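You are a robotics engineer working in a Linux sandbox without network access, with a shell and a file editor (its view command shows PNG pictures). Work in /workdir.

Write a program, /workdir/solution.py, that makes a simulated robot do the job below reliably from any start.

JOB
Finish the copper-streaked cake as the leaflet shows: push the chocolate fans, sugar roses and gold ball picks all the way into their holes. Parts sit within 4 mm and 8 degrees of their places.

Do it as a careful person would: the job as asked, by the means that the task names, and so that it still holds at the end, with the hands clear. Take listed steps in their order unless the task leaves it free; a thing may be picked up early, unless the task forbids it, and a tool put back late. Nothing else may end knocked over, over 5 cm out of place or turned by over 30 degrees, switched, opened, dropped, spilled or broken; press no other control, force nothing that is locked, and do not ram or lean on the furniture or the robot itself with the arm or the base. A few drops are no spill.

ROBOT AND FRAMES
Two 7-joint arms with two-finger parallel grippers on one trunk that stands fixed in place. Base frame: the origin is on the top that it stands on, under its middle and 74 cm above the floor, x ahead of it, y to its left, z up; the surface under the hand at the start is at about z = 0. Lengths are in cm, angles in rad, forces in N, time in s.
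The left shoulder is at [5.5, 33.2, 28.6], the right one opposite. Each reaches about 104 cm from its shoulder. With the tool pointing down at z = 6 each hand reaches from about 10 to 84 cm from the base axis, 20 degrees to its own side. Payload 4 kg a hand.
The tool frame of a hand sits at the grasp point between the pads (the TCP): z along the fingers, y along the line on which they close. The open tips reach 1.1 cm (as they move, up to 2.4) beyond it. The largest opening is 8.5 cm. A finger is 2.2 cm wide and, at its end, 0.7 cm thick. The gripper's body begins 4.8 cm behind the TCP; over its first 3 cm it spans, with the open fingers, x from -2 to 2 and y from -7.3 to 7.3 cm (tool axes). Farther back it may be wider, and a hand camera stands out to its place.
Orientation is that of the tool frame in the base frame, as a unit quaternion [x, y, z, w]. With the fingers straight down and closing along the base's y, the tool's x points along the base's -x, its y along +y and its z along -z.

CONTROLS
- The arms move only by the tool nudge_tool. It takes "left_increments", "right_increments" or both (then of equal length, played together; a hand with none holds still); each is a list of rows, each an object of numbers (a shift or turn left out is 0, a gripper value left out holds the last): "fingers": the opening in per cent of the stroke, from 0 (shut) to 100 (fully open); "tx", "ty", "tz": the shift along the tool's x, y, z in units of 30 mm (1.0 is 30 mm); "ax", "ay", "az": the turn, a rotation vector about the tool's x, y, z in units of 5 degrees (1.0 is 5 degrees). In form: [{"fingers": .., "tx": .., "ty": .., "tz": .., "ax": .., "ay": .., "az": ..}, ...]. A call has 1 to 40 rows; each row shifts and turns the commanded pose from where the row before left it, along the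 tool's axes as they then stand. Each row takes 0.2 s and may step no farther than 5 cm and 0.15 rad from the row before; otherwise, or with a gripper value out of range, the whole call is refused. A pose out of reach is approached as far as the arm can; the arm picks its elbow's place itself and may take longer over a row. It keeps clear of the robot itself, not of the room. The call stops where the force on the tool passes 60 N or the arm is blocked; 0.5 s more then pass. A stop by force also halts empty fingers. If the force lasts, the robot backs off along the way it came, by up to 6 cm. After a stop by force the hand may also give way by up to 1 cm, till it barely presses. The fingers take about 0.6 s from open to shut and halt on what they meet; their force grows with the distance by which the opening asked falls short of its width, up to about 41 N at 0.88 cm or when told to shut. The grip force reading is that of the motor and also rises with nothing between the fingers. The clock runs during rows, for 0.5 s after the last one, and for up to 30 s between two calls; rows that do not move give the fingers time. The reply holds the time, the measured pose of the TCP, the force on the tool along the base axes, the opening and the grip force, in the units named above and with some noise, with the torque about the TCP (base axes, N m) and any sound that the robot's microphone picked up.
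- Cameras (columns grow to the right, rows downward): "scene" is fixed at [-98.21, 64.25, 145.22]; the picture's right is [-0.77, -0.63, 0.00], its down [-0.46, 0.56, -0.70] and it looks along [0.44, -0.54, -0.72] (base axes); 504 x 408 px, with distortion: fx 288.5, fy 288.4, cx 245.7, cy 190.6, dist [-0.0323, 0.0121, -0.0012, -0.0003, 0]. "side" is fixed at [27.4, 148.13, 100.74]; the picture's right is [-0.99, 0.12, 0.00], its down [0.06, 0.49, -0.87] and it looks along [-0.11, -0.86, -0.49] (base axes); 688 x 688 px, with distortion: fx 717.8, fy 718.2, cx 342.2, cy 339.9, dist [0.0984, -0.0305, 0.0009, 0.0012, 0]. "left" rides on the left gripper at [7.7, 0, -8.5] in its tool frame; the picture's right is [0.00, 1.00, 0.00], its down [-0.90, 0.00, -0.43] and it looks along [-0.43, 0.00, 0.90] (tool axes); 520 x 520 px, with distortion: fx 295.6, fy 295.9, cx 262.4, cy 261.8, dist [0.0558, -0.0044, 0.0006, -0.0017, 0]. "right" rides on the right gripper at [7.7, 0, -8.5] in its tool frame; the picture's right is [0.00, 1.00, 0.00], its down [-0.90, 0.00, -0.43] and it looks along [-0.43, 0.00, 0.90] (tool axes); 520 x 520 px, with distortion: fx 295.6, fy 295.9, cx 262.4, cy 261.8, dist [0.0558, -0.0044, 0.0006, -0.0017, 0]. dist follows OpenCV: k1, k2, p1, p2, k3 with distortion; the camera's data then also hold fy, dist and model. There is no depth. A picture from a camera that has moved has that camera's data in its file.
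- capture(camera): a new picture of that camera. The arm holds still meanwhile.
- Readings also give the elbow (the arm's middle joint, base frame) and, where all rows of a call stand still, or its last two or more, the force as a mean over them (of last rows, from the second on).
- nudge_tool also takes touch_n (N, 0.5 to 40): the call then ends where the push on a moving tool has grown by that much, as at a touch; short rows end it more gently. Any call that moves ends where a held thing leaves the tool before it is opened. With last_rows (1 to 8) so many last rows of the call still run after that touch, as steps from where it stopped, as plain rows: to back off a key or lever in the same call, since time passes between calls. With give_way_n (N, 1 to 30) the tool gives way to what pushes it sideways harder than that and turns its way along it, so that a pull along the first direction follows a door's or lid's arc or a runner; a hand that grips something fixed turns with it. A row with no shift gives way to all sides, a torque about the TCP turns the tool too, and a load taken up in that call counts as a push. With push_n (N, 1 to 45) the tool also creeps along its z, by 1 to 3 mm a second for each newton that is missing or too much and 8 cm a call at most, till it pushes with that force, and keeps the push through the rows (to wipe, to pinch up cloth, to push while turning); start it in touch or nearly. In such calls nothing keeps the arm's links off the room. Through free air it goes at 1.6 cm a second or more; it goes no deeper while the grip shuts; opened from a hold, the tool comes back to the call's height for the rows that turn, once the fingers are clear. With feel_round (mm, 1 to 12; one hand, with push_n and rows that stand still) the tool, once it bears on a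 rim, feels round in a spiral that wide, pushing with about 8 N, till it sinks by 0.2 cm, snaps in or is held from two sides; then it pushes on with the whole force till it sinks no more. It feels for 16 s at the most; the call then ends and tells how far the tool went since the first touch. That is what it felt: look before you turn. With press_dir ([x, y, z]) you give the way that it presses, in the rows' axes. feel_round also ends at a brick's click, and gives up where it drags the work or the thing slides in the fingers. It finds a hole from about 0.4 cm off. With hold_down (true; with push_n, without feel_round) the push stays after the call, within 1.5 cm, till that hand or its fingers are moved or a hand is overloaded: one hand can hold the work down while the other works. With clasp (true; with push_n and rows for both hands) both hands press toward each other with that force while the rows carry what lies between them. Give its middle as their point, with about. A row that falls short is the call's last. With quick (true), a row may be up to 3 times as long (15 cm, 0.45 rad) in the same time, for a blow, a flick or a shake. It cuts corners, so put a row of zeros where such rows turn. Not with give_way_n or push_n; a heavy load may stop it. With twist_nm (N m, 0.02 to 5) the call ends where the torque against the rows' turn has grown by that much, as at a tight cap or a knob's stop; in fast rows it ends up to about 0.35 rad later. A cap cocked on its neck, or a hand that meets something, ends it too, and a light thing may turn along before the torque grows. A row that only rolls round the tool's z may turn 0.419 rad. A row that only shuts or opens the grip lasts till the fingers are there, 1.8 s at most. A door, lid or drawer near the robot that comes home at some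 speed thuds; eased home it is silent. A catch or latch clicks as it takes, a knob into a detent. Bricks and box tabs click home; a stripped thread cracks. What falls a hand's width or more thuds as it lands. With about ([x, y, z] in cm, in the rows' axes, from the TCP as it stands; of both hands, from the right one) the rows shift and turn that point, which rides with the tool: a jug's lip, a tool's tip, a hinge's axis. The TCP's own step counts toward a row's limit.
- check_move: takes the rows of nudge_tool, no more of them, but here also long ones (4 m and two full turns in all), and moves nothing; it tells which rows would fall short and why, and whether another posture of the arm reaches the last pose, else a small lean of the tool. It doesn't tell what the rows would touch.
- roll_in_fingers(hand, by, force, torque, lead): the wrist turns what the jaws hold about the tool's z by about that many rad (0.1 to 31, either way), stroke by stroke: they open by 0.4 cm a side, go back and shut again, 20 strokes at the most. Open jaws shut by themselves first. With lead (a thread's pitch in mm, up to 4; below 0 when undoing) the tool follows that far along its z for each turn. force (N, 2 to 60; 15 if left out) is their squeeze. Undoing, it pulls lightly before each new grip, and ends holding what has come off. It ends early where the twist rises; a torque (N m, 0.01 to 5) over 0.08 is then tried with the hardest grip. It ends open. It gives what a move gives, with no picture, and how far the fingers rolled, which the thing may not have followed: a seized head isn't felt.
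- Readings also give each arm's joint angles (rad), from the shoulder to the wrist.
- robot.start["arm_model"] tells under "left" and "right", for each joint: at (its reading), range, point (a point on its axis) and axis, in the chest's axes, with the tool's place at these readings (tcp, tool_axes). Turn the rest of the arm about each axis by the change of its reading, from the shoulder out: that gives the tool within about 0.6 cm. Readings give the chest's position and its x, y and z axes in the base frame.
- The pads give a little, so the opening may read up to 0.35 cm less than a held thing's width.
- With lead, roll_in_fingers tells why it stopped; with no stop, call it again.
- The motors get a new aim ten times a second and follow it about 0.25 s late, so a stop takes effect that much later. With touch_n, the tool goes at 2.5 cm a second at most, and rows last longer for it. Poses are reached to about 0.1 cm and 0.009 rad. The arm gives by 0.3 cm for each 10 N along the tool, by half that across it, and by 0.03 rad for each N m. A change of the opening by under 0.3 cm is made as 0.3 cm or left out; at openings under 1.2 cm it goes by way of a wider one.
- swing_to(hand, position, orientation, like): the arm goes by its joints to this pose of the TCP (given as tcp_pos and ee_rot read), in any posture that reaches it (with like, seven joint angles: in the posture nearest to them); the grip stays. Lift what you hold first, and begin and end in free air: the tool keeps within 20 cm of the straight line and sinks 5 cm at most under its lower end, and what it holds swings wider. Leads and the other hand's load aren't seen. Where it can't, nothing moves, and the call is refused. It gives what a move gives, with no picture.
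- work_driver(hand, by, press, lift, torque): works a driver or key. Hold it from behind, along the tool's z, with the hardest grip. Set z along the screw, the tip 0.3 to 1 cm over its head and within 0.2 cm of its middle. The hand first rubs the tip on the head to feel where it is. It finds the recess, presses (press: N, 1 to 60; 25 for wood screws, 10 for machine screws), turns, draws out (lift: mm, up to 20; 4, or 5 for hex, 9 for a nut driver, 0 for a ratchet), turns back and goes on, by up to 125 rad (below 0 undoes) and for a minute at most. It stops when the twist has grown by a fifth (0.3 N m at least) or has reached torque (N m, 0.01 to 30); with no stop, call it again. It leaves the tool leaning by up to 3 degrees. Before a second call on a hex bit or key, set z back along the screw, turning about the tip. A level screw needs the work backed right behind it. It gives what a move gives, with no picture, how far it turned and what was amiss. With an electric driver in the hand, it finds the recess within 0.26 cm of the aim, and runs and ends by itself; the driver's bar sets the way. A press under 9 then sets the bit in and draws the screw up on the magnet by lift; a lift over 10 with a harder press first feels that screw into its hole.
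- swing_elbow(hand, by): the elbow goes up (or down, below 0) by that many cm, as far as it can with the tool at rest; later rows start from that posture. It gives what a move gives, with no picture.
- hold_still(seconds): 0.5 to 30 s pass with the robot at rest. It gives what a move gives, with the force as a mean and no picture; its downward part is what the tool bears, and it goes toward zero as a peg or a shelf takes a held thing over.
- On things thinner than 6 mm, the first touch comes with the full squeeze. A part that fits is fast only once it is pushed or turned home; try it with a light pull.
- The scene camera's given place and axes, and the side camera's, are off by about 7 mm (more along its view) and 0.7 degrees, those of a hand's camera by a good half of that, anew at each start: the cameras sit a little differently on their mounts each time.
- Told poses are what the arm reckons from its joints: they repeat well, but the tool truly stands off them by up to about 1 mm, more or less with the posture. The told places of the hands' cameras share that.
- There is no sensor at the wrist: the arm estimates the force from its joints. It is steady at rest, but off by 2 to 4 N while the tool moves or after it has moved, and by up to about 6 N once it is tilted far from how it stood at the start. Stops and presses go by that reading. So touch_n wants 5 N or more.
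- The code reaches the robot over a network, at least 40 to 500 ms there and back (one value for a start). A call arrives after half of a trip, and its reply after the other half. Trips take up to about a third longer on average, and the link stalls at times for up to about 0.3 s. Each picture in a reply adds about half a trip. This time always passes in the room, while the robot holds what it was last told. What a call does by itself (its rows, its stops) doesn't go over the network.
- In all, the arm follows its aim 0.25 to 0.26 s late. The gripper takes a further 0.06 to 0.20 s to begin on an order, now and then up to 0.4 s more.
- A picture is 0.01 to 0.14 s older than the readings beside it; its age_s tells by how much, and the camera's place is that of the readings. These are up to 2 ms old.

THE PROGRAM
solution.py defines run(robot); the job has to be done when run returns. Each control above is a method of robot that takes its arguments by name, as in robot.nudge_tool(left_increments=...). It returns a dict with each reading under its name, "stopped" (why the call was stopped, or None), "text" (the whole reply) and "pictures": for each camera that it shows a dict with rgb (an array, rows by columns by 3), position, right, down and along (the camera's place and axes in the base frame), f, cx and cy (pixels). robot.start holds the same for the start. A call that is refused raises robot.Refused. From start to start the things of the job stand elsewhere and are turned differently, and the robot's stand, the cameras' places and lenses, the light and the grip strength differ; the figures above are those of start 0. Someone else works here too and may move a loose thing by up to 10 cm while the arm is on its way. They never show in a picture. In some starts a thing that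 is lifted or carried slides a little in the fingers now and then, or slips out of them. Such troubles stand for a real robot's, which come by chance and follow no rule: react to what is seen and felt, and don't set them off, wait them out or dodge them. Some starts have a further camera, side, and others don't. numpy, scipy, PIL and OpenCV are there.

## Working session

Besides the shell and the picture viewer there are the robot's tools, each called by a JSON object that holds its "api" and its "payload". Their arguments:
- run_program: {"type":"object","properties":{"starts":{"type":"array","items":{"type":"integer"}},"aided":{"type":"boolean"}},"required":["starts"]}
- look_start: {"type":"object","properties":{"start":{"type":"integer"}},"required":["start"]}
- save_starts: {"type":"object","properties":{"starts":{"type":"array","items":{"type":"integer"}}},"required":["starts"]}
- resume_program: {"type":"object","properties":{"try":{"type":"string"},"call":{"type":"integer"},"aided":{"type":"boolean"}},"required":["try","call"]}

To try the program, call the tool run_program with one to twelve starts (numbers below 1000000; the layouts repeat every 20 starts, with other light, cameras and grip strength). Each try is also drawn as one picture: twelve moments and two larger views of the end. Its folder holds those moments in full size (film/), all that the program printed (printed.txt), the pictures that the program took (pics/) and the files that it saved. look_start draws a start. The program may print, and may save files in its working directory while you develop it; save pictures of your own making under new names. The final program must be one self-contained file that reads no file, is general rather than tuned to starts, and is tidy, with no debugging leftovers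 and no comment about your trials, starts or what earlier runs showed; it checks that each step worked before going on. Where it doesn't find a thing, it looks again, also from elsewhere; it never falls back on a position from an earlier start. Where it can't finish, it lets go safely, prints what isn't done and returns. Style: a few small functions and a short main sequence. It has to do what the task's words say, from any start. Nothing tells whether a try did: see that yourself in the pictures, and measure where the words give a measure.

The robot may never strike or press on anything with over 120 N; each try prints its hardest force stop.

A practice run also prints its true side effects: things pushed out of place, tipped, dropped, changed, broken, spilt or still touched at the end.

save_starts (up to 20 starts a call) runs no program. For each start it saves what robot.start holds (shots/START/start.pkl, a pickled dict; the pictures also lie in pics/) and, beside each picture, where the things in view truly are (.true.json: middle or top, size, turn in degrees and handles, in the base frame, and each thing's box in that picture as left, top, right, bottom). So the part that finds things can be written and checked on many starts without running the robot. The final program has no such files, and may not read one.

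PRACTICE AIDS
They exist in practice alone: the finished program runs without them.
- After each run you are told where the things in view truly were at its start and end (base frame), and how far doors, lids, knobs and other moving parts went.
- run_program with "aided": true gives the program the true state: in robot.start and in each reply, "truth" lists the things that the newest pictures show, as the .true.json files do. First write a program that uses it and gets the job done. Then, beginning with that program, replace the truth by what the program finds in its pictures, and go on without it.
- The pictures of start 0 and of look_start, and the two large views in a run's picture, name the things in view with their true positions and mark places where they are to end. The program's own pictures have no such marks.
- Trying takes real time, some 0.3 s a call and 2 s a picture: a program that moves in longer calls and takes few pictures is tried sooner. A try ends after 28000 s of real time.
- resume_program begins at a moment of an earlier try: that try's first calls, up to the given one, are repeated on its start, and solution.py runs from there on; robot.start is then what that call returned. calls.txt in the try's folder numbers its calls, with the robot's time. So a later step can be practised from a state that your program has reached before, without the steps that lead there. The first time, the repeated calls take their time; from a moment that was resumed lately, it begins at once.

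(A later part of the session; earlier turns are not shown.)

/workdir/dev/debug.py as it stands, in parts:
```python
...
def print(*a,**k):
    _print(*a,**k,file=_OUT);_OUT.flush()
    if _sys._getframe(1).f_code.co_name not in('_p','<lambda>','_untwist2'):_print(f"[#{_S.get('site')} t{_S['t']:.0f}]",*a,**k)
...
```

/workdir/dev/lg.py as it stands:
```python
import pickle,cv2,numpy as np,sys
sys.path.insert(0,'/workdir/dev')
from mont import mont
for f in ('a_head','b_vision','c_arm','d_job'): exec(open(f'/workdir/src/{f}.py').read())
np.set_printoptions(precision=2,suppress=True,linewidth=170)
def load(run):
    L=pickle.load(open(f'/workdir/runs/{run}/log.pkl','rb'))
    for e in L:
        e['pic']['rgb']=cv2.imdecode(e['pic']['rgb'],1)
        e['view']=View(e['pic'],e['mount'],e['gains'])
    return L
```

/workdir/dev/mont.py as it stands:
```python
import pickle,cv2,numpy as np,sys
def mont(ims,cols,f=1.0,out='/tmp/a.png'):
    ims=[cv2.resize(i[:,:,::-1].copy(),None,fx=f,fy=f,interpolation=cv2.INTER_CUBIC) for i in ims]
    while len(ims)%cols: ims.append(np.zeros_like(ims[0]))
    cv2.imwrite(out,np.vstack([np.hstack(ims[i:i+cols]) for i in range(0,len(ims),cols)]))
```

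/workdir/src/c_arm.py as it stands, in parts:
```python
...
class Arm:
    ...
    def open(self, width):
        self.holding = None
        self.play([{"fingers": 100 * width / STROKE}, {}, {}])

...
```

{"api": "run_program", "payload": {"starts": [300,301,302,303,304,305,306,307,308,309,310,311], "aided": false}}

```text
start 300: the program ran to its end; ended at 862 s after 508 calls; force stops 0; side effects: none; picture: runs/024_start300/film.png
truly, at the start (base frame, cm): copper-streaked cake middle [29.2, 30.0, 10.4], turned -90.0 degrees; copper chocolate fan middle [24.1, 7.0, 5.3], turned -90.0 degrees; copper chocolate fan middle [24.1, -2.0, 5.3], turned -90.0 degrees; large gold ball pick middle [23.9, 65.1, 4.3], turned -90.0 degrees; large gold ball pick middle [24.0, 58.1, 4.3], turned -90.0 degrees; white sugar rose middle [18.4, 9.5, 3.9], turned -90.0 degrees; pink sugar rose middle [18.6, 2.6, 3.9], turned -90.0 degrees; pink sugar rose middle [18.6, -4.4, 3.9], turned -90.0 degrees; small gold ball pick middle [23.9, 51.0, 3.7], turned -90.0 degrees; small gold ball pick middle [18.5, 49.1, 3.7], turned -90.0 degrees; small gold ball pick middle [18.5, 54.9, 3.7], turned -90.0 degrees; small gold ball pick middle [18.5, 60.7, 3.7], turned -90.0 degrees; small gold ball pick middle [18.5, 66.5, 3.7], turned -90.0 degrees; cake topper leaflet middle [60.0, -5.4, 13.3], turned -89.0 degrees; low turntable platter middle [29.2, 30.0, 3.7], turned to -0.0 degrees (shut 0.0, open 360.0); cake topper board middle [31.7, 30.0, 1.7], turned -90.0 degrees
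truly, at the end (base frame, cm): copper-streaked cake middle [29.2, 29.9, 10.4], turned -90.0 degrees; copper chocolate fan middle [35.0, 26.7, 17.8], turned -117.0 degrees; copper chocolate fan middle [34.9, 33.3, 17.8], turned -62.0 degrees; large gold ball pick middle [30.3, 36.8, 16.8], turned -88.0 degrees; large gold ball pick middle [30.4, 27.7, 16.8], turned -88.0 degrees; white sugar rose middle [30.2, 32.2, 16.4], turned -87.0 degrees; pink sugar rose middle [29.9, 23.1, 16.4], turned -84.0 degrees; pink sugar rose middle [25.4, 35.7, 16.4], turned -86.0 degrees; small gold ball pick middle [21.7, 32.5, 16.2], turned -88.0 degrees; small gold ball pick middle [20.2, 25.8, 12.2], turned -64.0 degrees; small gold ball pick middle [20.0, 33.6, 9.8], turned -111.0 degrees; small gold ball pick middle [25.2, 24.5, 16.2], turned -88.0 degrees; small gold ball pick middle [25.3, 30.7, 16.2], turned -85.0 degrees; low turntable platter middle [29.2, 30.0, 3.7], turned to 0.5 degrees (shut 0.0, open 360.0); cake topper board middle [31.7, 30.0, 1.7], turned -90.0 degrees; cake topper leaflet middle [60.0, -5.4, 13.3], turned -89.0 degrees
truly, parts that move: low turntable platter turns from 0 (shut) to 360 (open) degrees: -0 at the start, -77.3 to 0.5 on the way, 0.5 at the end

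start 301: the program ran to its end; ended at 701 s after 508 calls; force stops 0; side effects: none; picture: runs/024_start301/film.png
truly, at the start (base frame, cm): copper-streaked cake middle [29.2, 30.0, 10.4], turned -90.0 degrees; copper chocolate fan middle [24.1, 7.0, 5.3], turned -90.0 degrees; copper chocolate fan middle [24.1, -2.0, 5.3], turned -90.0 degrees; large gold ball pick middle [23.9, 65.1, 4.3], turned -90.0 degrees; large gold ball pick middle [24.0, 58.1, 4.3], turned -90.0 degrees; white sugar rose middle [18.4, 9.5, 3.9], turned -90.0 degrees; pink sugar rose middle [18.6, 2.6, 3.9], turned -90.0 degrees; pink sugar rose middle [18.6, -4.4, 3.9], turned -90.0 degrees; small gold ball pick middle [23.9, 51.0, 3.7], turned -90.0 degrees; small gold ball pick middle [18.5, 49.1, 3.7], turned -90.0 degrees; small gold ball pick middle [18.5, 54.9, 3.7], turned -90.0 degrees; small gold ball pick middle [18.5, 60.7, 3.7], turned -90.0 degrees; small gold ball pick middle [18.5, 66.5, 3.7], turned -90.0 degrees; cake topper leaflet middle [60.8, -3.7, 13.3], turned -90.0 degrees; low turntable platter middle [29.2, 30.0, 3.7], turned to -0.0 degrees (shut 0.0, open 360.0); cake topper board middle [31.7, 30.0, 1.7], turned -90.0 degrees
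truly, at the end (base frame, cm): copper-streaked cake middle [29.2, 30.0, 10.4], turned -89.0 degrees; copper chocolate fan middle [35.0, 26.7, 17.8], turned -117.0 degrees; copper chocolate fan middle [34.9, 33.4, 17.8], turned -61.0 degrees; large gold ball pick middle [30.3, 36.8, 16.8], turned -90.0 degrees; large gold ball pick middle [30.4, 27.7, 16.8], turned -87.0 degrees; white sugar rose middle [30.1, 32.3, 16.4], turned -87.0 degrees; pink sugar rose middle [29.9, 23.1, 16.4], turned -87.0 degrees; pink sugar rose middle [25.3, 35.8, 16.4], turned -86.0 degrees; small gold ball pick middle [21.7, 32.5, 16.2], turned -89.0 degrees; small gold ball pick middle [20.2, 25.9, 12.2], turned -65.0 degrees; small gold ball pick middle [19.9, 33.6, 9.8], turned -110.0 degrees; small gold ball pick middle [25.2, 24.5, 16.2], turned -87.0 degrees; small gold ball pick middle [25.3, 30.8, 16.2], turned -89.0 degrees; low turntable platter middle [29.2, 30.0, 3.7], turned to 0.6 degrees (shut 0.0, open 360.0); cake topper board middle [31.7, 30.0, 1.7], turned -90.0 degrees; cake topper leaflet middle [60.8, -3.7, 13.3], turned -90.0 degrees
truly, parts that move: low turntable platter turns from 0 (shut) to 360 (open) degrees: -0 at the start, -77.6 to 1.9 on the way, 0.6 at the end

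start 302: the program ran to its end; ended at 685 s after 530 calls; force stops 0; side effects: none; picture: runs/024_start302/film.png
truly, at the start (base frame, cm): copper-streaked cake middle [29.2, 30.0, 10.4], turned -90.0 degrees; copper chocolate fan middle [24.1, 7.0, 5.3], turned -90.0 degrees; copper chocolate fan middle [24.1, -2.0, 5.3], turned -90.0 degrees; large gold ball pick middle [23.9, 65.1, 4.3], turned -90.0 degrees; large gold ball pick middle [24.0, 58.1, 4.3], turned -90.0 degrees; white sugar rose middle [18.4, 9.5, 3.9], turned -90.0 degrees; pink sugar rose middle [18.6, 2.6, 3.9], turned -90.0 degrees; pink sugar rose middle [18.6, -4.4, 3.9], turned -90.0 degrees; small gold ball pick middle [23.9, 51.0, 3.7], turned -90.0 degrees; small gold ball pick middle [18.5, 49.1, 3.7], turned -90.0 degrees; small gold ball pick middle [18.5, 54.9, 3.7], turned -90.0 degrees; small gold ball pick middle [18.5, 60.7, 3.7], turned -90.0 degrees; small gold ball pick middle [18.5, 66.5, 3.7], turned -90.0 degrees; cake topper leaflet middle [60.9, -8.2, 13.3], turned -90.0 degrees; low turntable platter middle [29.2, 30.0, 3.7], turned to -0.0 degrees (shut 0.0, open 360.0); cake topper board middle [31.7, 30.0, 1.7], turned -90.0 degrees
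truly, at the end (base frame, cm): copper-streaked cake middle [29.2, 30.0, 10.4], turned -89.0 degrees; copper chocolate fan middle [35.0, 26.8, 17.8], turned -117.0 degrees; copper chocolate fan middle [34.9, 33.4, 17.8], turned -61.0 degrees; large gold ball pick middle [30.3, 36.8, 16.8], turned -90.0 degrees; large gold ball pick middle [30.5, 27.7, 16.8], turned -90.0 degrees; white sugar rose middle [30.2, 32.3, 16.4], turned -89.0 degrees; pink sugar rose middle [29.9, 23.1, 16.4], turned -81.0 degrees; pink sugar rose middle [25.3, 35.7, 16.4], turned -89.0 degrees; small gold ball pick middle [21.7, 32.4, 16.2], turned -89.0 degrees; small gold ball pick middle [20.2, 25.8, 12.2], turned -63.0 degrees; small gold ball pick middle [19.9, 33.6, 9.8], turned -111.0 degrees; small gold ball pick middle [25.3, 24.5, 16.2], turned -89.0 degrees; small gold ball pick middle [25.4, 30.8, 16.2], turned -86.0 degrees; low turntable platter middle [29.2, 30.0, 3.7], turned to 0.9 degrees (shut 0.0, open 360.0); cake topper board middle [31.7, 30.0, 1.7], turned -90.0 degrees; cake topper leaflet middle [60.9, -8.2, 13.3], turned -90.0 degrees
truly, parts that move: low turntable platter turns from 0 (shut) to 360 (open) degrees: -0 at the start, -77.5 to 1.5 on the way, 0.9 at the end
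[#6 t338] pink rose: the part has slid in the fingers; trying again
[#9 t471] small ball pick: the part has slid in the fingers; trying again

start 303: the program ran to its end; ended at 802 s after 506 calls; force stops 0; side effects: none; picture: runs/024_start303/film.png
truly, at the start (base frame, cm): copper-streaked cake middle [29.2, 30.0, 10.4], turned -90.0 degrees; copper chocolate fan middle [24.1, 7.0, 5.3], turned -90.0 degrees; copper chocolate fan middle [24.1, -2.0, 5.3], turned -90.0 degrees; large gold ball pick middle [23.9, 65.1, 4.3], turned -90.0 degrees; large gold ball pick middle [24.0, 58.1, 4.3], turned -90.0 degrees; white sugar rose middle [18.4, 9.5, 3.9], turned -90.0 degrees; pink sugar rose middle [18.6, 2.6, 3.9], turned -90.0 degrees; pink sugar rose middle [18.6, -4.4, 3.9], turned -90.0 degrees; small gold ball pick middle [23.9, 51.0, 3.7], turned -90.0 degrees; small gold ball pick middle [18.5, 49.1, 3.7], turned -90.0 degrees; small gold ball pick middle [18.5, 54.9, 3.7], turned -90.0 degrees; small gold ball pick middle [18.5, 60.7, 3.7], turned -90.0 degrees; small gold ball pick middle [18.5, 66.5, 3.7], turned -90.0 degrees; cake topper leaflet middle [60.0, -2.8, 13.3], turned -90.0 degrees; low turntable platter middle [29.2, 30.0, 3.7], turned to -0.0 degrees (shut 0.0, open 360.0); cake topper board middle [31.7, 30.0, 1.7], turned -90.0 degrees
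truly, at the end (base frame, cm): copper-streaked cake middle [29.2, 30.0, 10.4], turned -89.0 degrees; copper chocolate fan middle [35.0, 26.7, 17.8], turned -117.0 degrees; copper chocolate fan middle [34.9, 33.4, 17.8], turned -61.0 degrees; large gold ball pick middle [30.3, 36.8, 16.8], turned -89.0 degrees; large gold ball pick middle [30.4, 27.7, 16.8], turned -89.0 degrees; white sugar rose middle [30.1, 32.3, 16.4], turned -89.0 degrees; pink sugar rose middle [29.9, 23.1, 16.4], turned -88.0 degrees; pink sugar rose middle [25.3, 35.8, 16.4], turned -89.0 degrees; small gold ball pick middle [21.7, 32.5, 16.2], turned -89.0 degrees; small gold ball pick middle [20.2, 25.9, 12.2], turned -64.0 degrees; small gold ball pick middle [19.9, 33.6, 9.8], turned -109.0 degrees; small gold ball pick middle [25.2, 24.6, 16.2], turned -91.0 degrees; small gold ball pick middle [25.3, 30.7, 16.2], turned -88.0 degrees; low turntable platter middle [29.2, 30.0, 3.7], turned to 0.7 degrees (shut 0.0, open 360.0); cake topper board middle [31.7, 30.0, 1.7], turned -90.0 degrees; cake topper leaflet middle [60.0, -2.8, 13.3], turned -90.0 degrees
truly, parts that move: low turntable platter turns from 0 (shut) to 360 (open) degrees: -0 at the start, -76.7 to 0.7 on the way, 0.7 at the end

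start 304: the program ran to its end; ended at 754 s after 506 calls; force stops 0; side effects: none; picture: runs/024_start304/film.png
truly, at the start (base frame, cm): copper-streaked cake middle [29.2, 30.0, 10.4], turned -90.0 degrees; copper chocolate fan middle [24.1, 7.0, 5.3], turned -90.0 degrees; copper chocolate fan middle [24.1, -2.0, 5.3], turned -90.0 degrees; large gold ball pick middle [23.9, 65.1, 4.3], turned -90.0 degrees; large gold ball pick middle [24.0, 58.1, 4.3], turned -90.0 degrees; white sugar rose middle [18.4, 9.5, 3.9], turned -90.0 degrees; pink sugar rose middle [18.6, 2.6, 3.9], turned -90.0 degrees; pink sugar rose middle [18.6, -4.4, 3.9], turned -90.0 degrees; small gold ball pick middle [23.9, 51.0, 3.7], turned -90.0 degrees; small gold ball pick middle [18.5, 49.1, 3.7], turned -90.0 degrees; small gold ball pick middle [18.5, 54.9, 3.7], turned -90.0 degrees; small gold ball pick middle [18.5, 60.7, 3.7], turned -90.0 degrees; small gold ball pick middle [18.5, 66.5, 3.7], turned -90.0 degrees; cake topper leaflet middle [60.0, -1.1, 13.3], turned -90.0 degrees; low turntable platter middle [29.2, 30.0, 3.7], turned to -0.0 degrees (shut 0.0, open 360.0); cake topper board middle [31.7, 30.0, 1.7], turned -90.0 degrees
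truly, at the end (base frame, cm): copper-streaked cake middle [29.2, 30.0, 10.4], turned -90.0 degrees; copper chocolate fan middle [35.0, 26.7, 17.8], turned -118.0 degrees; copper chocolate fan middle [34.9, 33.4, 17.8], turned -62.0 degrees; large gold ball pick middle [30.3, 36.8, 16.8], turned -90.0 degrees; large gold ball pick middle [30.4, 27.8, 16.8], turned -90.0 degrees; white sugar rose middle [30.2, 32.3, 16.4], turned -88.0 degrees; pink sugar rose middle [29.9, 23.1, 16.4], turned -88.0 degrees; pink sugar rose middle [25.3, 35.8, 16.4], turned -90.0 degrees; small gold ball pick middle [21.8, 32.6, 16.2], turned -89.0 degrees; small gold ball pick middle [20.1, 25.9, 12.2], turned -64.0 degrees; small gold ball pick middle [19.9, 33.6, 9.8], turned -110.0 degrees; small gold ball pick middle [25.2, 24.6, 16.2], turned -89.0 degrees; small gold ball pick middle [25.4, 30.8, 16.2], turned -88.0 degrees; low turntable platter middle [29.2, 30.0, 3.7], turned to 0.5 degrees (shut 0.0, open 360.0); cake topper board middle [31.7, 30.0, 1.7], turned -90.0 degrees; cake topper leaflet middle [60.0, -1.1, 13.3], turned -90.0 degrees
truly, parts that move: low turntable platter turns from 0 (shut) to 360 (open) degrees: -0 at the start, -78.2 to 0.6 on the way, 0.5 at the end

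start 305: the program ran to its end; ended at 866 s after 534 calls; force stops 0; side effects: none; picture: runs/024_start305/film.png
truly, at the start (base frame, cm): copper-streaked cake middle [29.2, 30.0, 10.4], turned -90.0 degrees; copper chocolate fan middle [24.1, 7.0, 5.3], turned -90.0 degrees; copper chocolate fan middle [24.1, -2.0, 5.3], turned -90.0 degrees; large gold ball pick middle [23.9, 65.1, 4.3], turned -90.0 degrees; large gold ball pick middle [24.0, 58.1, 4.3], turned -90.0 degrees; white sugar rose middle [18.4, 9.5, 3.9], turned -90.0 degrees; pink sugar rose middle [18.6, 2.6, 3.9], turned -90.0 degrees; pink sugar rose middle [18.6, -4.4, 3.9], turned -90.0 degrees; small gold ball pick middle [23.9, 51.0, 3.7], turned -90.0 degrees; small gold ball pick middle [18.5, 49.1, 3.7], turned -90.0 degrees; small gold ball pick middle [18.5, 54.9, 3.7], turned -90.0 degrees; small gold ball pick middle [18.5, 60.7, 3.7], turned -90.0 degrees; small gold ball pick middle [18.5, 66.5, 3.7], turned -90.0 degrees; cake topper leaflet middle [60.2, -7.4, 13.3], turned -91.0 degrees; low turntable platter middle [29.2, 30.0, 3.7], turned to -0.0 degrees (shut 0.0, open 360.0); cake topper board middle [31.7, 30.0, 1.7], turned -90.0 degrees
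truly, at the end (base frame, cm): copper-streaked cake middle [29.2, 30.0, 10.4], turned -90.0 degrees; copper chocolate fan middle [34.9, 26.6, 17.8], turned -118.0 degrees; copper chocolate fan middle [35.0, 33.2, 17.8], turned -62.0 degrees; large gold ball pick middle [30.5, 36.8, 16.8], turned -90.0 degrees; large gold ball pick middle [30.4, 27.7, 16.8], turned -90.0 degrees; white sugar rose middle [30.2, 32.3, 16.4], turned -88.0 degrees; pink sugar rose middle [29.8, 23.1, 16.4], turned -89.0 degrees; pink sugar rose middle [25.4, 35.8, 16.4], turned -87.0 degrees; small gold ball pick middle [21.8, 32.6, 16.2], turned -90.0 degrees; small gold ball pick middle [20.1, 25.9, 12.2], turned -65.0 degrees; small gold ball pick middle [20.0, 33.7, 9.8], turned -112.0 degrees; small gold ball pick middle [25.1, 24.6, 16.2], turned -88.0 degrees; small gold ball pick middle [25.4, 30.8, 16.2], turned -88.0 degrees; low turntable platter middle [29.2, 30.0, 3.7], turned to -0.2 degrees (shut 0.0, open 360.0); cake topper board middle [31.7, 30.0, 1.7], turned -90.0 degrees; cake topper leaflet middle [60.2, -7.4, 13.3], turned -91.0 degrees
truly, parts that move: low turntable platter turns from 0 (shut) to 360 (open) degrees: -0 at the start, -77.9 to 0.1 on the way, -0.2 at the end
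[#3 t260] large ball pick: the part has slid in the fingers; trying again
[#7 t484] small ball pick: the part has slid in the fingers; trying again
[#9 t600] small ball pick: the part has slid in the fingers; trying again

start 306: the program ran to its end; ended at 909 s after 639 calls; force stops 0; side effects: none; picture: runs/024_start306/film.png
truly, at the start (base frame, cm): copper-streaked cake middle [29.2, 30.0, 10.4], turned -90.0 degrees; copper chocolate fan middle [24.1, 7.0, 5.3], turned -90.0 degrees; copper chocolate fan middle [24.1, -2.0, 5.3], turned -90.0 degrees; large gold ball pick middle [23.9, 65.1, 4.3], turned -90.0 degrees; large gold ball pick middle [24.0, 58.1, 4.3], turned -90.0 degrees; white sugar rose middle [18.4, 9.5, 3.9], turned -90.0 degrees; pink sugar rose middle [18.6, 2.6, 3.9], turned -90.0 degrees; pink sugar rose middle [18.6, -4.4, 3.9], turned -90.0 degrees; small gold ball pick middle [23.9, 51.0, 3.7], turned -90.0 degrees; small gold ball pick middle [18.5, 49.1, 3.7], turned -90.0 degrees; small gold ball pick middle [18.5, 54.9, 3.7], turned -90.0 degrees; small gold ball pick middle [18.5, 60.7, 3.7], turned -90.0 degrees; small gold ball pick middle [18.5, 66.5, 3.7], turned -90.0 degrees; cake topper leaflet middle [60.1, -7.7, 13.3], turned -89.0 degrees; low turntable platter middle [29.2, 30.0, 3.7], turned to -0.0 degrees (shut 0.0, open 360.0); cake topper board middle [31.7, 30.0, 1.7], turned -90.0 degrees
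truly, at the end (base frame, cm): copper-streaked cake middle [29.3, 29.9, 10.4], turned -91.0 degrees; copper chocolate fan middle [35.0, 26.5, 17.8], turned -119.0 degrees; copper chocolate fan middle [35.1, 33.1, 17.8], turned -63.0 degrees; large gold ball pick middle [30.6, 36.7, 16.8], turned -90.0 degrees; large gold ball pick middle [30.5, 27.6, 16.8], turned -91.0 degrees; white sugar rose middle [30.3, 32.1, 16.4], turned -88.0 degrees; pink sugar rose middle [29.8, 22.9, 16.4], turned -83.0 degrees; pink sugar rose middle [25.6, 35.8, 16.4], turned -82.0 degrees; small gold ball pick middle [21.9, 32.6, 16.2], turned -93.0 degrees; small gold ball pick middle [20.2, 26.0, 12.2], turned -66.0 degrees; small gold ball pick middle [18.9, 34.1, 9.6], turned -101.0 degrees; small gold ball pick middle [25.2, 24.6, 16.2], turned -90.0 degrees; small gold ball pick middle [25.5, 30.7, 16.2], turned -88.0 degrees; low turntable platter middle [29.2, 29.9, 3.7], turned to -0.9 degrees (shut 0.0, open 360.0); cake topper board middle [31.7, 30.0, 1.7], turned -90.0 degrees; cake topper leaflet middle [60.1, -7.7, 13.3], turned -89.0 degrees
truly, parts that move: low turntable platter turns from 0 (shut) to 360 (open) degrees: -0 at the start, -87.5 to 1.4 on the way, -0.9 at the end
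[#1 t141] chocolate fan: the stem meets resistance; trying again
[#1 t160] chocolate fan: the part has slid in the fingers; trying again
[#1 t179] chocolate fan: the part has slid in the fingers; trying again
[#5 t388] pink rose: the part has slid in the fingers; trying again
[#9 t572] small ball pick: the part has slid in the fingers; trying again
[#10 t679] small ball pick: the part has slid in the fingers; trying again
[#10 t717] small ball pick: the camera does not make out the stem; trying again
[#11 t909] Not done: part 11 of the leaflet, a small ball pick

start 307: the program ran to its end; ended at 741 s after 515 calls; force stops 0; side effects: none; picture: runs/024_start307/film.png
truly, at the start (base frame, cm): copper-streaked cake middle [29.2, 30.0, 10.4], turned -90.0 degrees; copper chocolate fan middle [24.1, 7.0, 5.3], turned -90.0 degrees; copper chocolate fan middle [24.1, -2.0, 5.3], turned -90.0 degrees; large gold ball pick middle [23.9, 65.1, 4.3], turned -90.0 degrees; large gold ball pick middle [24.0, 58.1, 4.3], turned -90.0 degrees; white sugar rose middle [18.4, 9.5, 3.9], turned -90.0 degrees; pink sugar rose middle [18.6, 2.6, 3.9], turned -90.0 degrees; pink sugar rose middle [18.6, -4.4, 3.9], turned -90.0 degrees; small gold ball pick middle [23.9, 51.0, 3.7], turned -90.0 degrees; small gold ball pick middle [18.5, 49.1, 3.7], turned -90.0 degrees; small gold ball pick middle [18.5, 54.9, 3.7], turned -90.0 degrees; small gold ball pick middle [18.5, 60.7, 3.7], turned -90.0 degrees; small gold ball pick middle [18.5, 66.5, 3.7], turned -90.0 degrees; cake topper leaflet middle [60.0, -5.0, 13.3], turned -90.0 degrees; low turntable platter middle [29.2, 30.0, 3.7], turned to -0.0 degrees (shut 0.0, open 360.0); cake topper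 board middle [31.7, 30.0, 1.7], turned -90.0 degrees
truly, at the end (base frame, cm): copper-streaked cake middle [29.3, 30.0, 10.4], turned -91.0 degrees; copper chocolate fan middle [35.0, 26.6, 17.8], turned -119.0 degrees; copper chocolate fan middle [35.1, 33.3, 17.8], turned -62.0 degrees; large gold ball pick middle [30.5, 36.8, 16.8], turned -90.0 degrees; large gold ball pick middle [30.5, 27.7, 16.8], turned -89.0 degrees; white sugar rose middle [30.3, 32.3, 16.4], turned -89.0 degrees; pink sugar rose middle [29.8, 23.1, 16.4], turned -84.0 degrees; pink sugar rose middle [25.5, 35.8, 16.4], turned -82.0 degrees; small gold ball pick middle [21.9, 32.6, 16.2], turned -89.0 degrees; small gold ball pick middle [20.1, 26.0, 12.2], turned -65.0 degrees; small gold ball pick middle [20.1, 33.8, 9.8], turned -112.0 degrees; small gold ball pick middle [25.2, 24.6, 16.2], turned -88.0 degrees; small gold ball pick middle [25.5, 30.8, 16.2], turned -90.0 degrees; low turntable platter middle [29.2, 30.0, 3.7], turned to -0.5 degrees (shut 0.0, open 360.0); cake topper board middle [31.7, 30.0, 1.7], turned -90.0 degrees; cake topper leaflet middle [60.0, -5.0, 13.3], turned -90.0 degrees
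truly, parts that move: low turntable platter turns from 0 (shut) to 360 (open) degrees: -0 at the start, -76.6 to 0.4 on the way, -0.5 at the end
[#7 t412] small ball pick: the part has slid in the fingers; trying again

start 308: the program ran to its end; ended at 712 s after 526 calls; force stops 0; side effects: none; picture: runs/024_start308/film.png
truly, at the start (base frame, cm): copper-streaked cake middle [29.2, 30.0, 10.4], turned -90.0 degrees; copper chocolate fan middle [24.1, 7.0, 5.3], turned -90.0 degrees; copper chocolate fan middle [24.1, -2.0, 5.3], turned -90.0 degrees; large gold ball pick middle [23.9, 65.1, 4.3], turned -90.0 degrees; large gold ball pick middle [24.0, 58.1, 4.3], turned -90.0 degrees; white sugar rose middle [18.4, 9.5, 3.9], turned -90.0 degrees; pink sugar rose middle [18.6, 2.6, 3.9], turned -90.0 degrees; pink sugar rose middle [18.6, -4.4, 3.9], turned -90.0 degrees; small gold ball pick middle [23.9, 51.0, 3.7], turned -90.0 degrees; small gold ball pick middle [18.5, 49.1, 3.7], turned -90.0 degrees; small gold ball pick middle [18.5, 54.9, 3.7], turned -90.0 degrees; small gold ball pick middle [18.5, 60.7, 3.7], turned -90.0 degrees; small gold ball pick middle [18.5, 66.5, 3.7], turned -90.0 degrees; cake topper leaflet middle [60.7, -1.2, 13.3], turned -91.0 degrees; low turntable platter middle [29.2, 30.0, 3.7], turned to -0.0 degrees (shut 0.0, open 360.0); cake topper board middle [31.7, 30.0, 1.7], turned -90.0 degrees
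truly, at the end (base frame, cm): copper-streaked cake middle [29.2, 30.0, 10.4], turned -89.0 degrees; copper chocolate fan middle [35.1, 26.8, 17.8], turned -117.0 degrees; copper chocolate fan middle [34.9, 33.4, 17.8], turned -60.0 degrees; large gold ball pick middle [30.2, 36.8, 16.8], turned -88.0 degrees; large gold ball pick middle [30.4, 27.7, 16.8], turned -87.0 degrees; white sugar rose middle [30.2, 32.3, 16.4], turned -81.0 degrees; pink sugar rose middle [30.0, 23.1, 16.4], turned -84.0 degrees; pink sugar rose middle [25.3, 35.7, 16.4], turned -83.0 degrees; small gold ball pick middle [21.8, 32.4, 16.2], turned -91.0 degrees; small gold ball pick middle [20.3, 25.7, 12.2], turned -64.0 degrees; small gold ball pick middle [25.4, 24.5, 16.2], turned -87.0 degrees; small gold ball pick middle [25.4, 30.7, 16.2], turned -88.0 degrees; low turntable platter middle [29.2, 30.0, 3.7], turned to 1.3 degrees (shut 0.0, open 360.0); cake topper board middle [31.7, 30.0, 1.7], turned -90.0 degrees; cake topper leaflet middle [60.7, -1.2, 13.3], turned -91.0 degrees
truly, parts that move: low turntable platter turns from 0 (shut) to 360 (open) degrees: -0 at the start, -77.2 to 1.3 on the way, 1.3 at the end
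[#0 t87] chocolate fan: the part has slid in the fingers; trying again
[#1 t146] chocolate fan: the part has slid in the fingers; trying again

start 309: the program ran to its end; ended at 934 s after 594 calls; force stops 0; side effects: none; picture: runs/024_start309/film.png
truly, at the start (base frame, cm): copper-streaked cake middle [29.2, 30.0, 10.4], turned -90.0 degrees; copper chocolate fan middle [24.1, 7.0, 5.3], turned -90.0 degrees; copper chocolate fan middle [24.1, -2.0, 5.3], turned -90.0 degrees; large gold ball pick middle [23.9, 65.1, 4.3], turned -90.0 degrees; large gold ball pick middle [24.0, 58.1, 4.3], turned -90.0 degrees; white sugar rose middle [18.4, 9.5, 3.9], turned -90.0 degrees; pink sugar rose middle [18.6, 2.6, 3.9], turned -90.0 degrees; pink sugar rose middle [18.6, -4.4, 3.9], turned -90.0 degrees; small gold ball pick middle [23.9, 51.0, 3.7], turned -90.0 degrees; small gold ball pick middle [18.5, 49.1, 3.7], turned -90.0 degrees; small gold ball pick middle [18.5, 54.9, 3.7], turned -90.0 degrees; small gold ball pick middle [18.5, 60.7, 3.7], turned -90.0 degrees; small gold ball pick middle [18.5, 66.5, 3.7], turned -90.0 degrees; cake topper leaflet middle [60.0, -5.5, 13.3], turned -89.0 degrees; low turntable platter middle [29.2, 30.0, 3.7], turned to -0.0 degrees (shut 0.0, open 360.0); cake topper board middle [31.7, 30.0, 1.7], turned -90.0 degrees
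truly, at the end (base frame, cm): copper-streaked cake middle [29.2, 30.0, 10.4], turned -90.0 degrees; copper chocolate fan middle [41.1, 13.0, 1.2], turned -34.0 degrees; copper chocolate fan middle [35.0, 33.3, 17.8], turned -62.0 degrees; large gold ball pick middle [30.4, 36.8, 16.8], turned -90.0 degrees; large gold ball pick middle [30.5, 27.7, 16.8], turned -88.0 degrees; white sugar rose middle [30.3, 32.2, 16.4], turned -81.0 degrees; pink sugar rose middle [29.8, 23.1, 16.4], turned -87.0 degrees; pink sugar rose middle [25.5, 35.8, 16.4], turned -84.0 degrees; small gold ball pick middle [21.8, 32.6, 16.2], turned -90.0 degrees; small gold ball pick middle [20.1, 26.0, 12.2], turned -65.0 degrees; small gold ball pick middle [25.2, 24.6, 16.2], turned -89.0 degrees; small gold ball pick middle [25.4, 30.8, 16.2], turned -89.0 degrees; low turntable platter middle [29.2, 30.0, 3.7], turned to -0.2 degrees (shut 0.0, open 360.0); cake topper board middle [31.7, 30.0, 1.7], turned -90.0 degrees; cake topper leaflet middle [60.0, -5.5, 13.3], turned -89.0 degrees
truly, parts that move: low turntable platter turns from 0 (shut) to 360 (open) degrees: -0 at the start, -77.8 to 1.7 on the way, -0.2 at the end
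[#1 t153]   !! 153.3 travel ['stopped in row 4 (left hand): the held thing left the tool; the commanded pose is now the measured one']
[#1 t153] chocolate fan: the part is not in the fingers
[#1 t192] chocolate fan: the part is not in the fingers
[#1 t203] chocolate fan: the part is not in the fingers
[#1 t215] chocolate fan: the part is not in the fingers
[#1 t227] chocolate fan: the part is not in the fingers
[#1 t239] chocolate fan: the part is not in the fingers
[#2 t271] large ball pick: the part has slid in the fingers; trying again
[#3 t338] large ball pick: the part has slid in the fingers; trying again
[#4 t401] white rose: the part has slid in the fingers; trying again
[#9 t658] small ball pick: the part has slid in the fingers; trying again
[#9 t674] small ball pick: the part has slid in the fingers; trying again
[#11 t934] Not done: part 2 of the leaflet, a chocolate fan

start 310: the program ran to its end; ended at 706 s after 517 calls; force stops 0; side effects: none; picture: runs/024_start310/film.png
truly, at the start (base frame, cm): copper-streaked cake middle [29.2, 30.0, 10.4], turned -90.0 degrees; copper chocolate fan middle [24.1, 7.0, 5.3], turned -90.0 degrees; copper chocolate fan middle [24.1, -2.0, 5.3], turned -90.0 degrees; large gold ball pick middle [23.9, 65.1, 4.3], turned -90.0 degrees; large gold ball pick middle [24.0, 58.1, 4.3], turned -90.0 degrees; white sugar rose middle [18.4, 9.5, 3.9], turned -90.0 degrees; pink sugar rose middle [18.6, 2.6, 3.9], turned -90.0 degrees; small gold ball pick middle [23.9, 51.0, 3.7], turned -90.0 degrees; small gold ball pick middle [18.5, 49.1, 3.7], turned -90.0 degrees; small gold ball pick middle [18.5, 54.9, 3.7], turned -90.0 degrees; small gold ball pick middle [18.5, 60.7, 3.7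], turned -90.0 degrees; small gold ball pick middle [18.5, 66.5, 3.7], turned -90.0 degrees; cake topper leaflet middle [60.6, -1.4, 13.3], turned -88.0 degrees; low turntable platter middle [29.2, 30.0, 3.7], turned to -0.0 degrees (shut 0.0, open 360.0); cake topper board middle [31.7, 30.0, 1.7], turned -90.0 degrees
truly, at the end (base frame, cm): copper-streaked cake middle [29.3, 30.0, 10.4], turned -90.0 degrees; copper chocolate fan middle [35.1, 26.7, 17.8], turned -118.0 degrees; copper chocolate fan middle [35.0, 33.3, 17.8], turned -62.0 degrees; large gold ball pick middle [30.4, 36.8, 16.8], turned -89.0 degrees; large gold ball pick middle [30.6, 27.7, 16.8], turned -91.0 degrees; white sugar rose middle [30.3, 32.3, 16.4], turned -93.0 degrees; pink sugar rose middle [30.0, 23.1, 16.4], turned -82.0 degrees; pink sugar rose middle [25.4, 35.8, 16.4], turned -92.0 degrees; small gold ball pick middle [21.8, 32.5, 16.2], turned -95.0 degrees; small gold ball pick middle [20.3, 25.8, 12.2], turned -64.0 degrees; small gold ball pick middle [20.1, 33.6, 9.8], turned -110.0 degrees; small gold ball pick middle [25.4, 24.6, 16.2], turned -93.0 degrees; small gold ball pick middle [25.5, 30.7, 16.2], turned -95.0 degrees; low turntable platter middle [29.2, 30.0, 3.7], turned to 0.5 degrees (shut 0.0, open 360.0); cake topper board middle [31.7, 30.0, 1.7], turned -90.0 degrees; cake topper leaflet middle [60.6, -1.4, 13.3], turned -88.0 degrees
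truly, parts that move: low turntable platter turns from 0 (shut) to 360 (open) degrees: -0 at the start, -80.7 to 5 on the way, 0.5 at the end
[#6 t352] pink rose: the part has slid in the fingers; trying again

start 311: the program ran to its end; ended at 712 s after 508 calls; force stops 0; side effects: none; picture: runs/024_start311/film.png
truly, at the start (base frame, cm): copper-streaked cake middle [29.2, 30.0, 10.4], turned -90.0 degrees; copper chocolate fan middle [24.1, 7.0, 5.3], turned -90.0 degrees; copper chocolate fan middle [24.1, -2.0, 5.3], turned -90.0 degrees; large gold ball pick middle [23.9, 65.1, 4.3], turned -90.0 degrees; large gold ball pick middle [24.0, 58.1, 4.3], turned -90.0 degrees; white sugar rose middle [18.4, 9.5, 3.9], turned -90.0 degrees; pink sugar rose middle [18.6, 2.6, 3.9], turned -90.0 degrees; pink sugar rose middle [18.6, -4.4, 3.9], turned -90.0 degrees; small gold ball pick middle [23.9, 51.0, 3.7], turned -90.0 degrees; small gold ball pick middle [18.5, 49.1, 3.7], turned -90.0 degrees; small gold ball pick middle [18.5, 54.9, 3.7], turned -90.0 degrees; small gold ball pick middle [18.5, 60.7, 3.7], turned -90.0 degrees; small gold ball pick middle [18.5, 66.5, 3.7], turned -90.0 degrees; cake topper leaflet middle [59.8, -3.8, 13.3], turned -90.0 degrees; low turntable platter middle [29.2, 30.0, 3.7], turned to -0.0 degrees (shut 0.0, open 360.0); cake topper board middle [31.7, 30.0, 1.7], turned -90.0 degrees
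truly, at the end (base frame, cm): copper-streaked cake middle [29.1, 30.0, 10.4], turned -90.0 degrees; copper chocolate fan middle [35.0, 26.7, 17.8], turned -118.0 degrees; copper chocolate fan middle [34.9, 33.3, 17.8], turned -62.0 degrees; large gold ball pick middle [30.3, 36.8, 16.8], turned -90.0 degrees; large gold ball pick middle [30.4, 27.6, 16.8], turned -86.0 degrees; white sugar rose middle [30.1, 32.2, 16.4], turned -88.0 degrees; pink sugar rose middle [29.8, 23.1, 16.4], turned -87.0 degrees; pink sugar rose middle [25.3, 35.7, 16.4], turned -87.0 degrees; small gold ball pick middle [21.8, 32.5, 16.2], turned -89.0 degrees; small gold ball pick middle [20.1, 25.9, 12.2], turned -65.0 degrees; small gold ball pick middle [19.9, 33.6, 9.8], turned -109.0 degrees; small gold ball pick middle [25.2, 24.5, 16.2], turned -88.0 degrees; small gold ball pick middle [25.3, 30.7, 16.2], turned -85.0 degrees; low turntable platter middle [29.2, 30.0, 3.7], turned to 0.4 degrees (shut 0.0, open 360.0); cake topper board middle [31.7, 30.0, 1.7], turned -90.0 degrees; cake topper leaflet middle [59.8, -3.8, 13.3], turned -90.0 degrees
truly, parts that move: low turntable platter turns from 0 (shut) to 360 (open) degrees: -0 at the start, -77.6 to 0.4 on the way, 0.4 at the end
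```

```bash
cd /workdir; grep -v ^stock runs/024_start309/trace.txt | sed -n 5,7p | cut -c1-300; echo; grep -v ^stock runs/024_start306/trace.txt | sed -n '/^#10/,/^#11/p' | sed 's/UNTWIST.*None//' | cut -c1-520
cat > /tmp/t.py <<'E'
exec(open('/workdir/dev/lg.py').read())
M=pickle.load(open('runs/024_start309/mov.pkl','rb'))
for m in M:
    if 118<m['t']<155: print(m['t'],m['fn'],m['p'],m['F'],m['w'],m['g'])
L=load('024_start306')
E=[e for e in L if e['site']==10 and e['t']>725 and e['hand']=='left']
print([(e['fn'],e['t']) for e in E])
ims=[e['pic']['rgb'][130:400,130:390] for e in E[-12:]]
mont(ims,6,1)
E
python /tmp/t.py
```

```text
#1 t115 | tip [ 0.13 -0.12  1.1 ] tilt [ 0.3 -0.6] N 22.0 REGRIP   !! 153.3 travel ['stopped in row 4 (left hand): the held thing left the tool; the commanded pose is now the measured one']
chocolate fan: the part is not in the fingers
chocolate fan: the part is not in the fingers

#10 t622 | tip [ 0.13  0.33 -0.25] tilt [-4.5  0.2] N 7.9  hole [-0.03 -0.18 -0.01] yaw -78.5 <6.5> FOLLOW [-0.2   0.19 -0.46] tilt [-2.8 -3.1] <0.0> <0.2> 3.8 3.0 -0.3 -0.8 <6.3> small ball pick: the part has slid in the fingers; trying again
| tip [ 0.7  -0.7  -1.52] tilt [9.1 9.7] N 7.5  hole [-0.06 -0.18 -0.01] yaw -86.2 <0.2> <0.2> <4.0> <3.8> small ball pick: the camera does not make out the stem; trying again
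| tip [ 0.44 -0.77 -1.58] tilt [11.7  7.3] N 7.1  hole [-0.11 -0.34 -0.1 ] yaw -85.8 <0.1> <0.1> <0.1> 1.1 1.4 1.1 -0.8 <0.3> 1.7 3.3 <0.0> off 1.31 0.5 -0.4 3.2 PUSH False off 1.10 -1.0 1.0 3.5 11.8 PUSH False off 0.96 0.3 0.1 3.1 10.2 PUSH False off 0.95 1.3 -0.2 1.6 7.3 PUSH False off 0.88 1.0 0.3 -0.0 5.6 PUSH False 
#11 t811 | tip [0.   0.06 0.03] tilt [-1.1 -1.9] N 8.2  hole [ 0.12 -0.24 -0.06] yaw -86.8 <0.4> <0.4> <0.2> 0.0 0.4 -2.2 -2.0 <0.1> -1.6 -0.5 -1.5 -1.9 0.9 <0.4> off 0.09 -1.8 -0.6 -1.3 0.7 -0.4 -1.0 0.6 -0.5 -0.5 -1.0 PUSH True off 0.09 
120.7 travel [24.03  6.98 12.29] [-1.1  0.4 -0.1] 1.8 0.0
122.3 pick [23.96  7.21  9.37] [-0.5  0.2  1.1] 1.8 0.1
123.6 pick [24.06  7.08  7.8 ] [-0.9  0.9  0.7] 1.8 0.0
125.1 grasp [24.1   7.12  7.88] [1.6 0.7 0.5] 0.4 22.1
126.1 pick [24.1   7.12  7.88] [1.6 0.7 0.6] 0.4 21.8
128.1 pick [23.97  7.12 10.81] [-0.2  0.4 -0.4] 0.4 21.7
136.4 travel [38.27 -1.53 13.92] [-0.9 -0.1  2.6] 0.4 21.8
140.3 measure [38.31 -1.55 13.97] [-0.7 -0.3 -0.1] 0.4 22.0
142.9 regrip [39.09  8.91 10.67] [-0.2 -0.4  0.1] 0.4 22.5
146.5 regrip [39.08  8.97  8.54] [-1.3  0.7  2.2] 0.4 21.9
147.9 regrip [39.08  8.97  8.53] [-0.9  0.5  1.5] 1.0 0.1
149.3 regrip [39.07  8.94  7.4 ] [0.1 1.2 1.3] 1.0 0.0
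150.9 grasp [39.09  8.94  7.4 ] [0.  1.3 1.4] 0.4 22.3
151.8 regrip [39.09  8.94  7.4 ] [0.  1.3 1.3] 0.4 21.3
153.3 travel [38.99  8.94 21.43] [-0.4  0.9 -1.4] 0.0 20.9
[('measure', 728.4), ('approach', 744.7), ('approach', 745.9), ('line_up', 745.9), ('line_up', 749.5), ('insert', 753.3), ('insert', 755.2), ('see_home', 758.4), ('see_home', 767.7), ('see_home', 776.7), ('see_home', 785.8), ('see_home', 795.5)]
```

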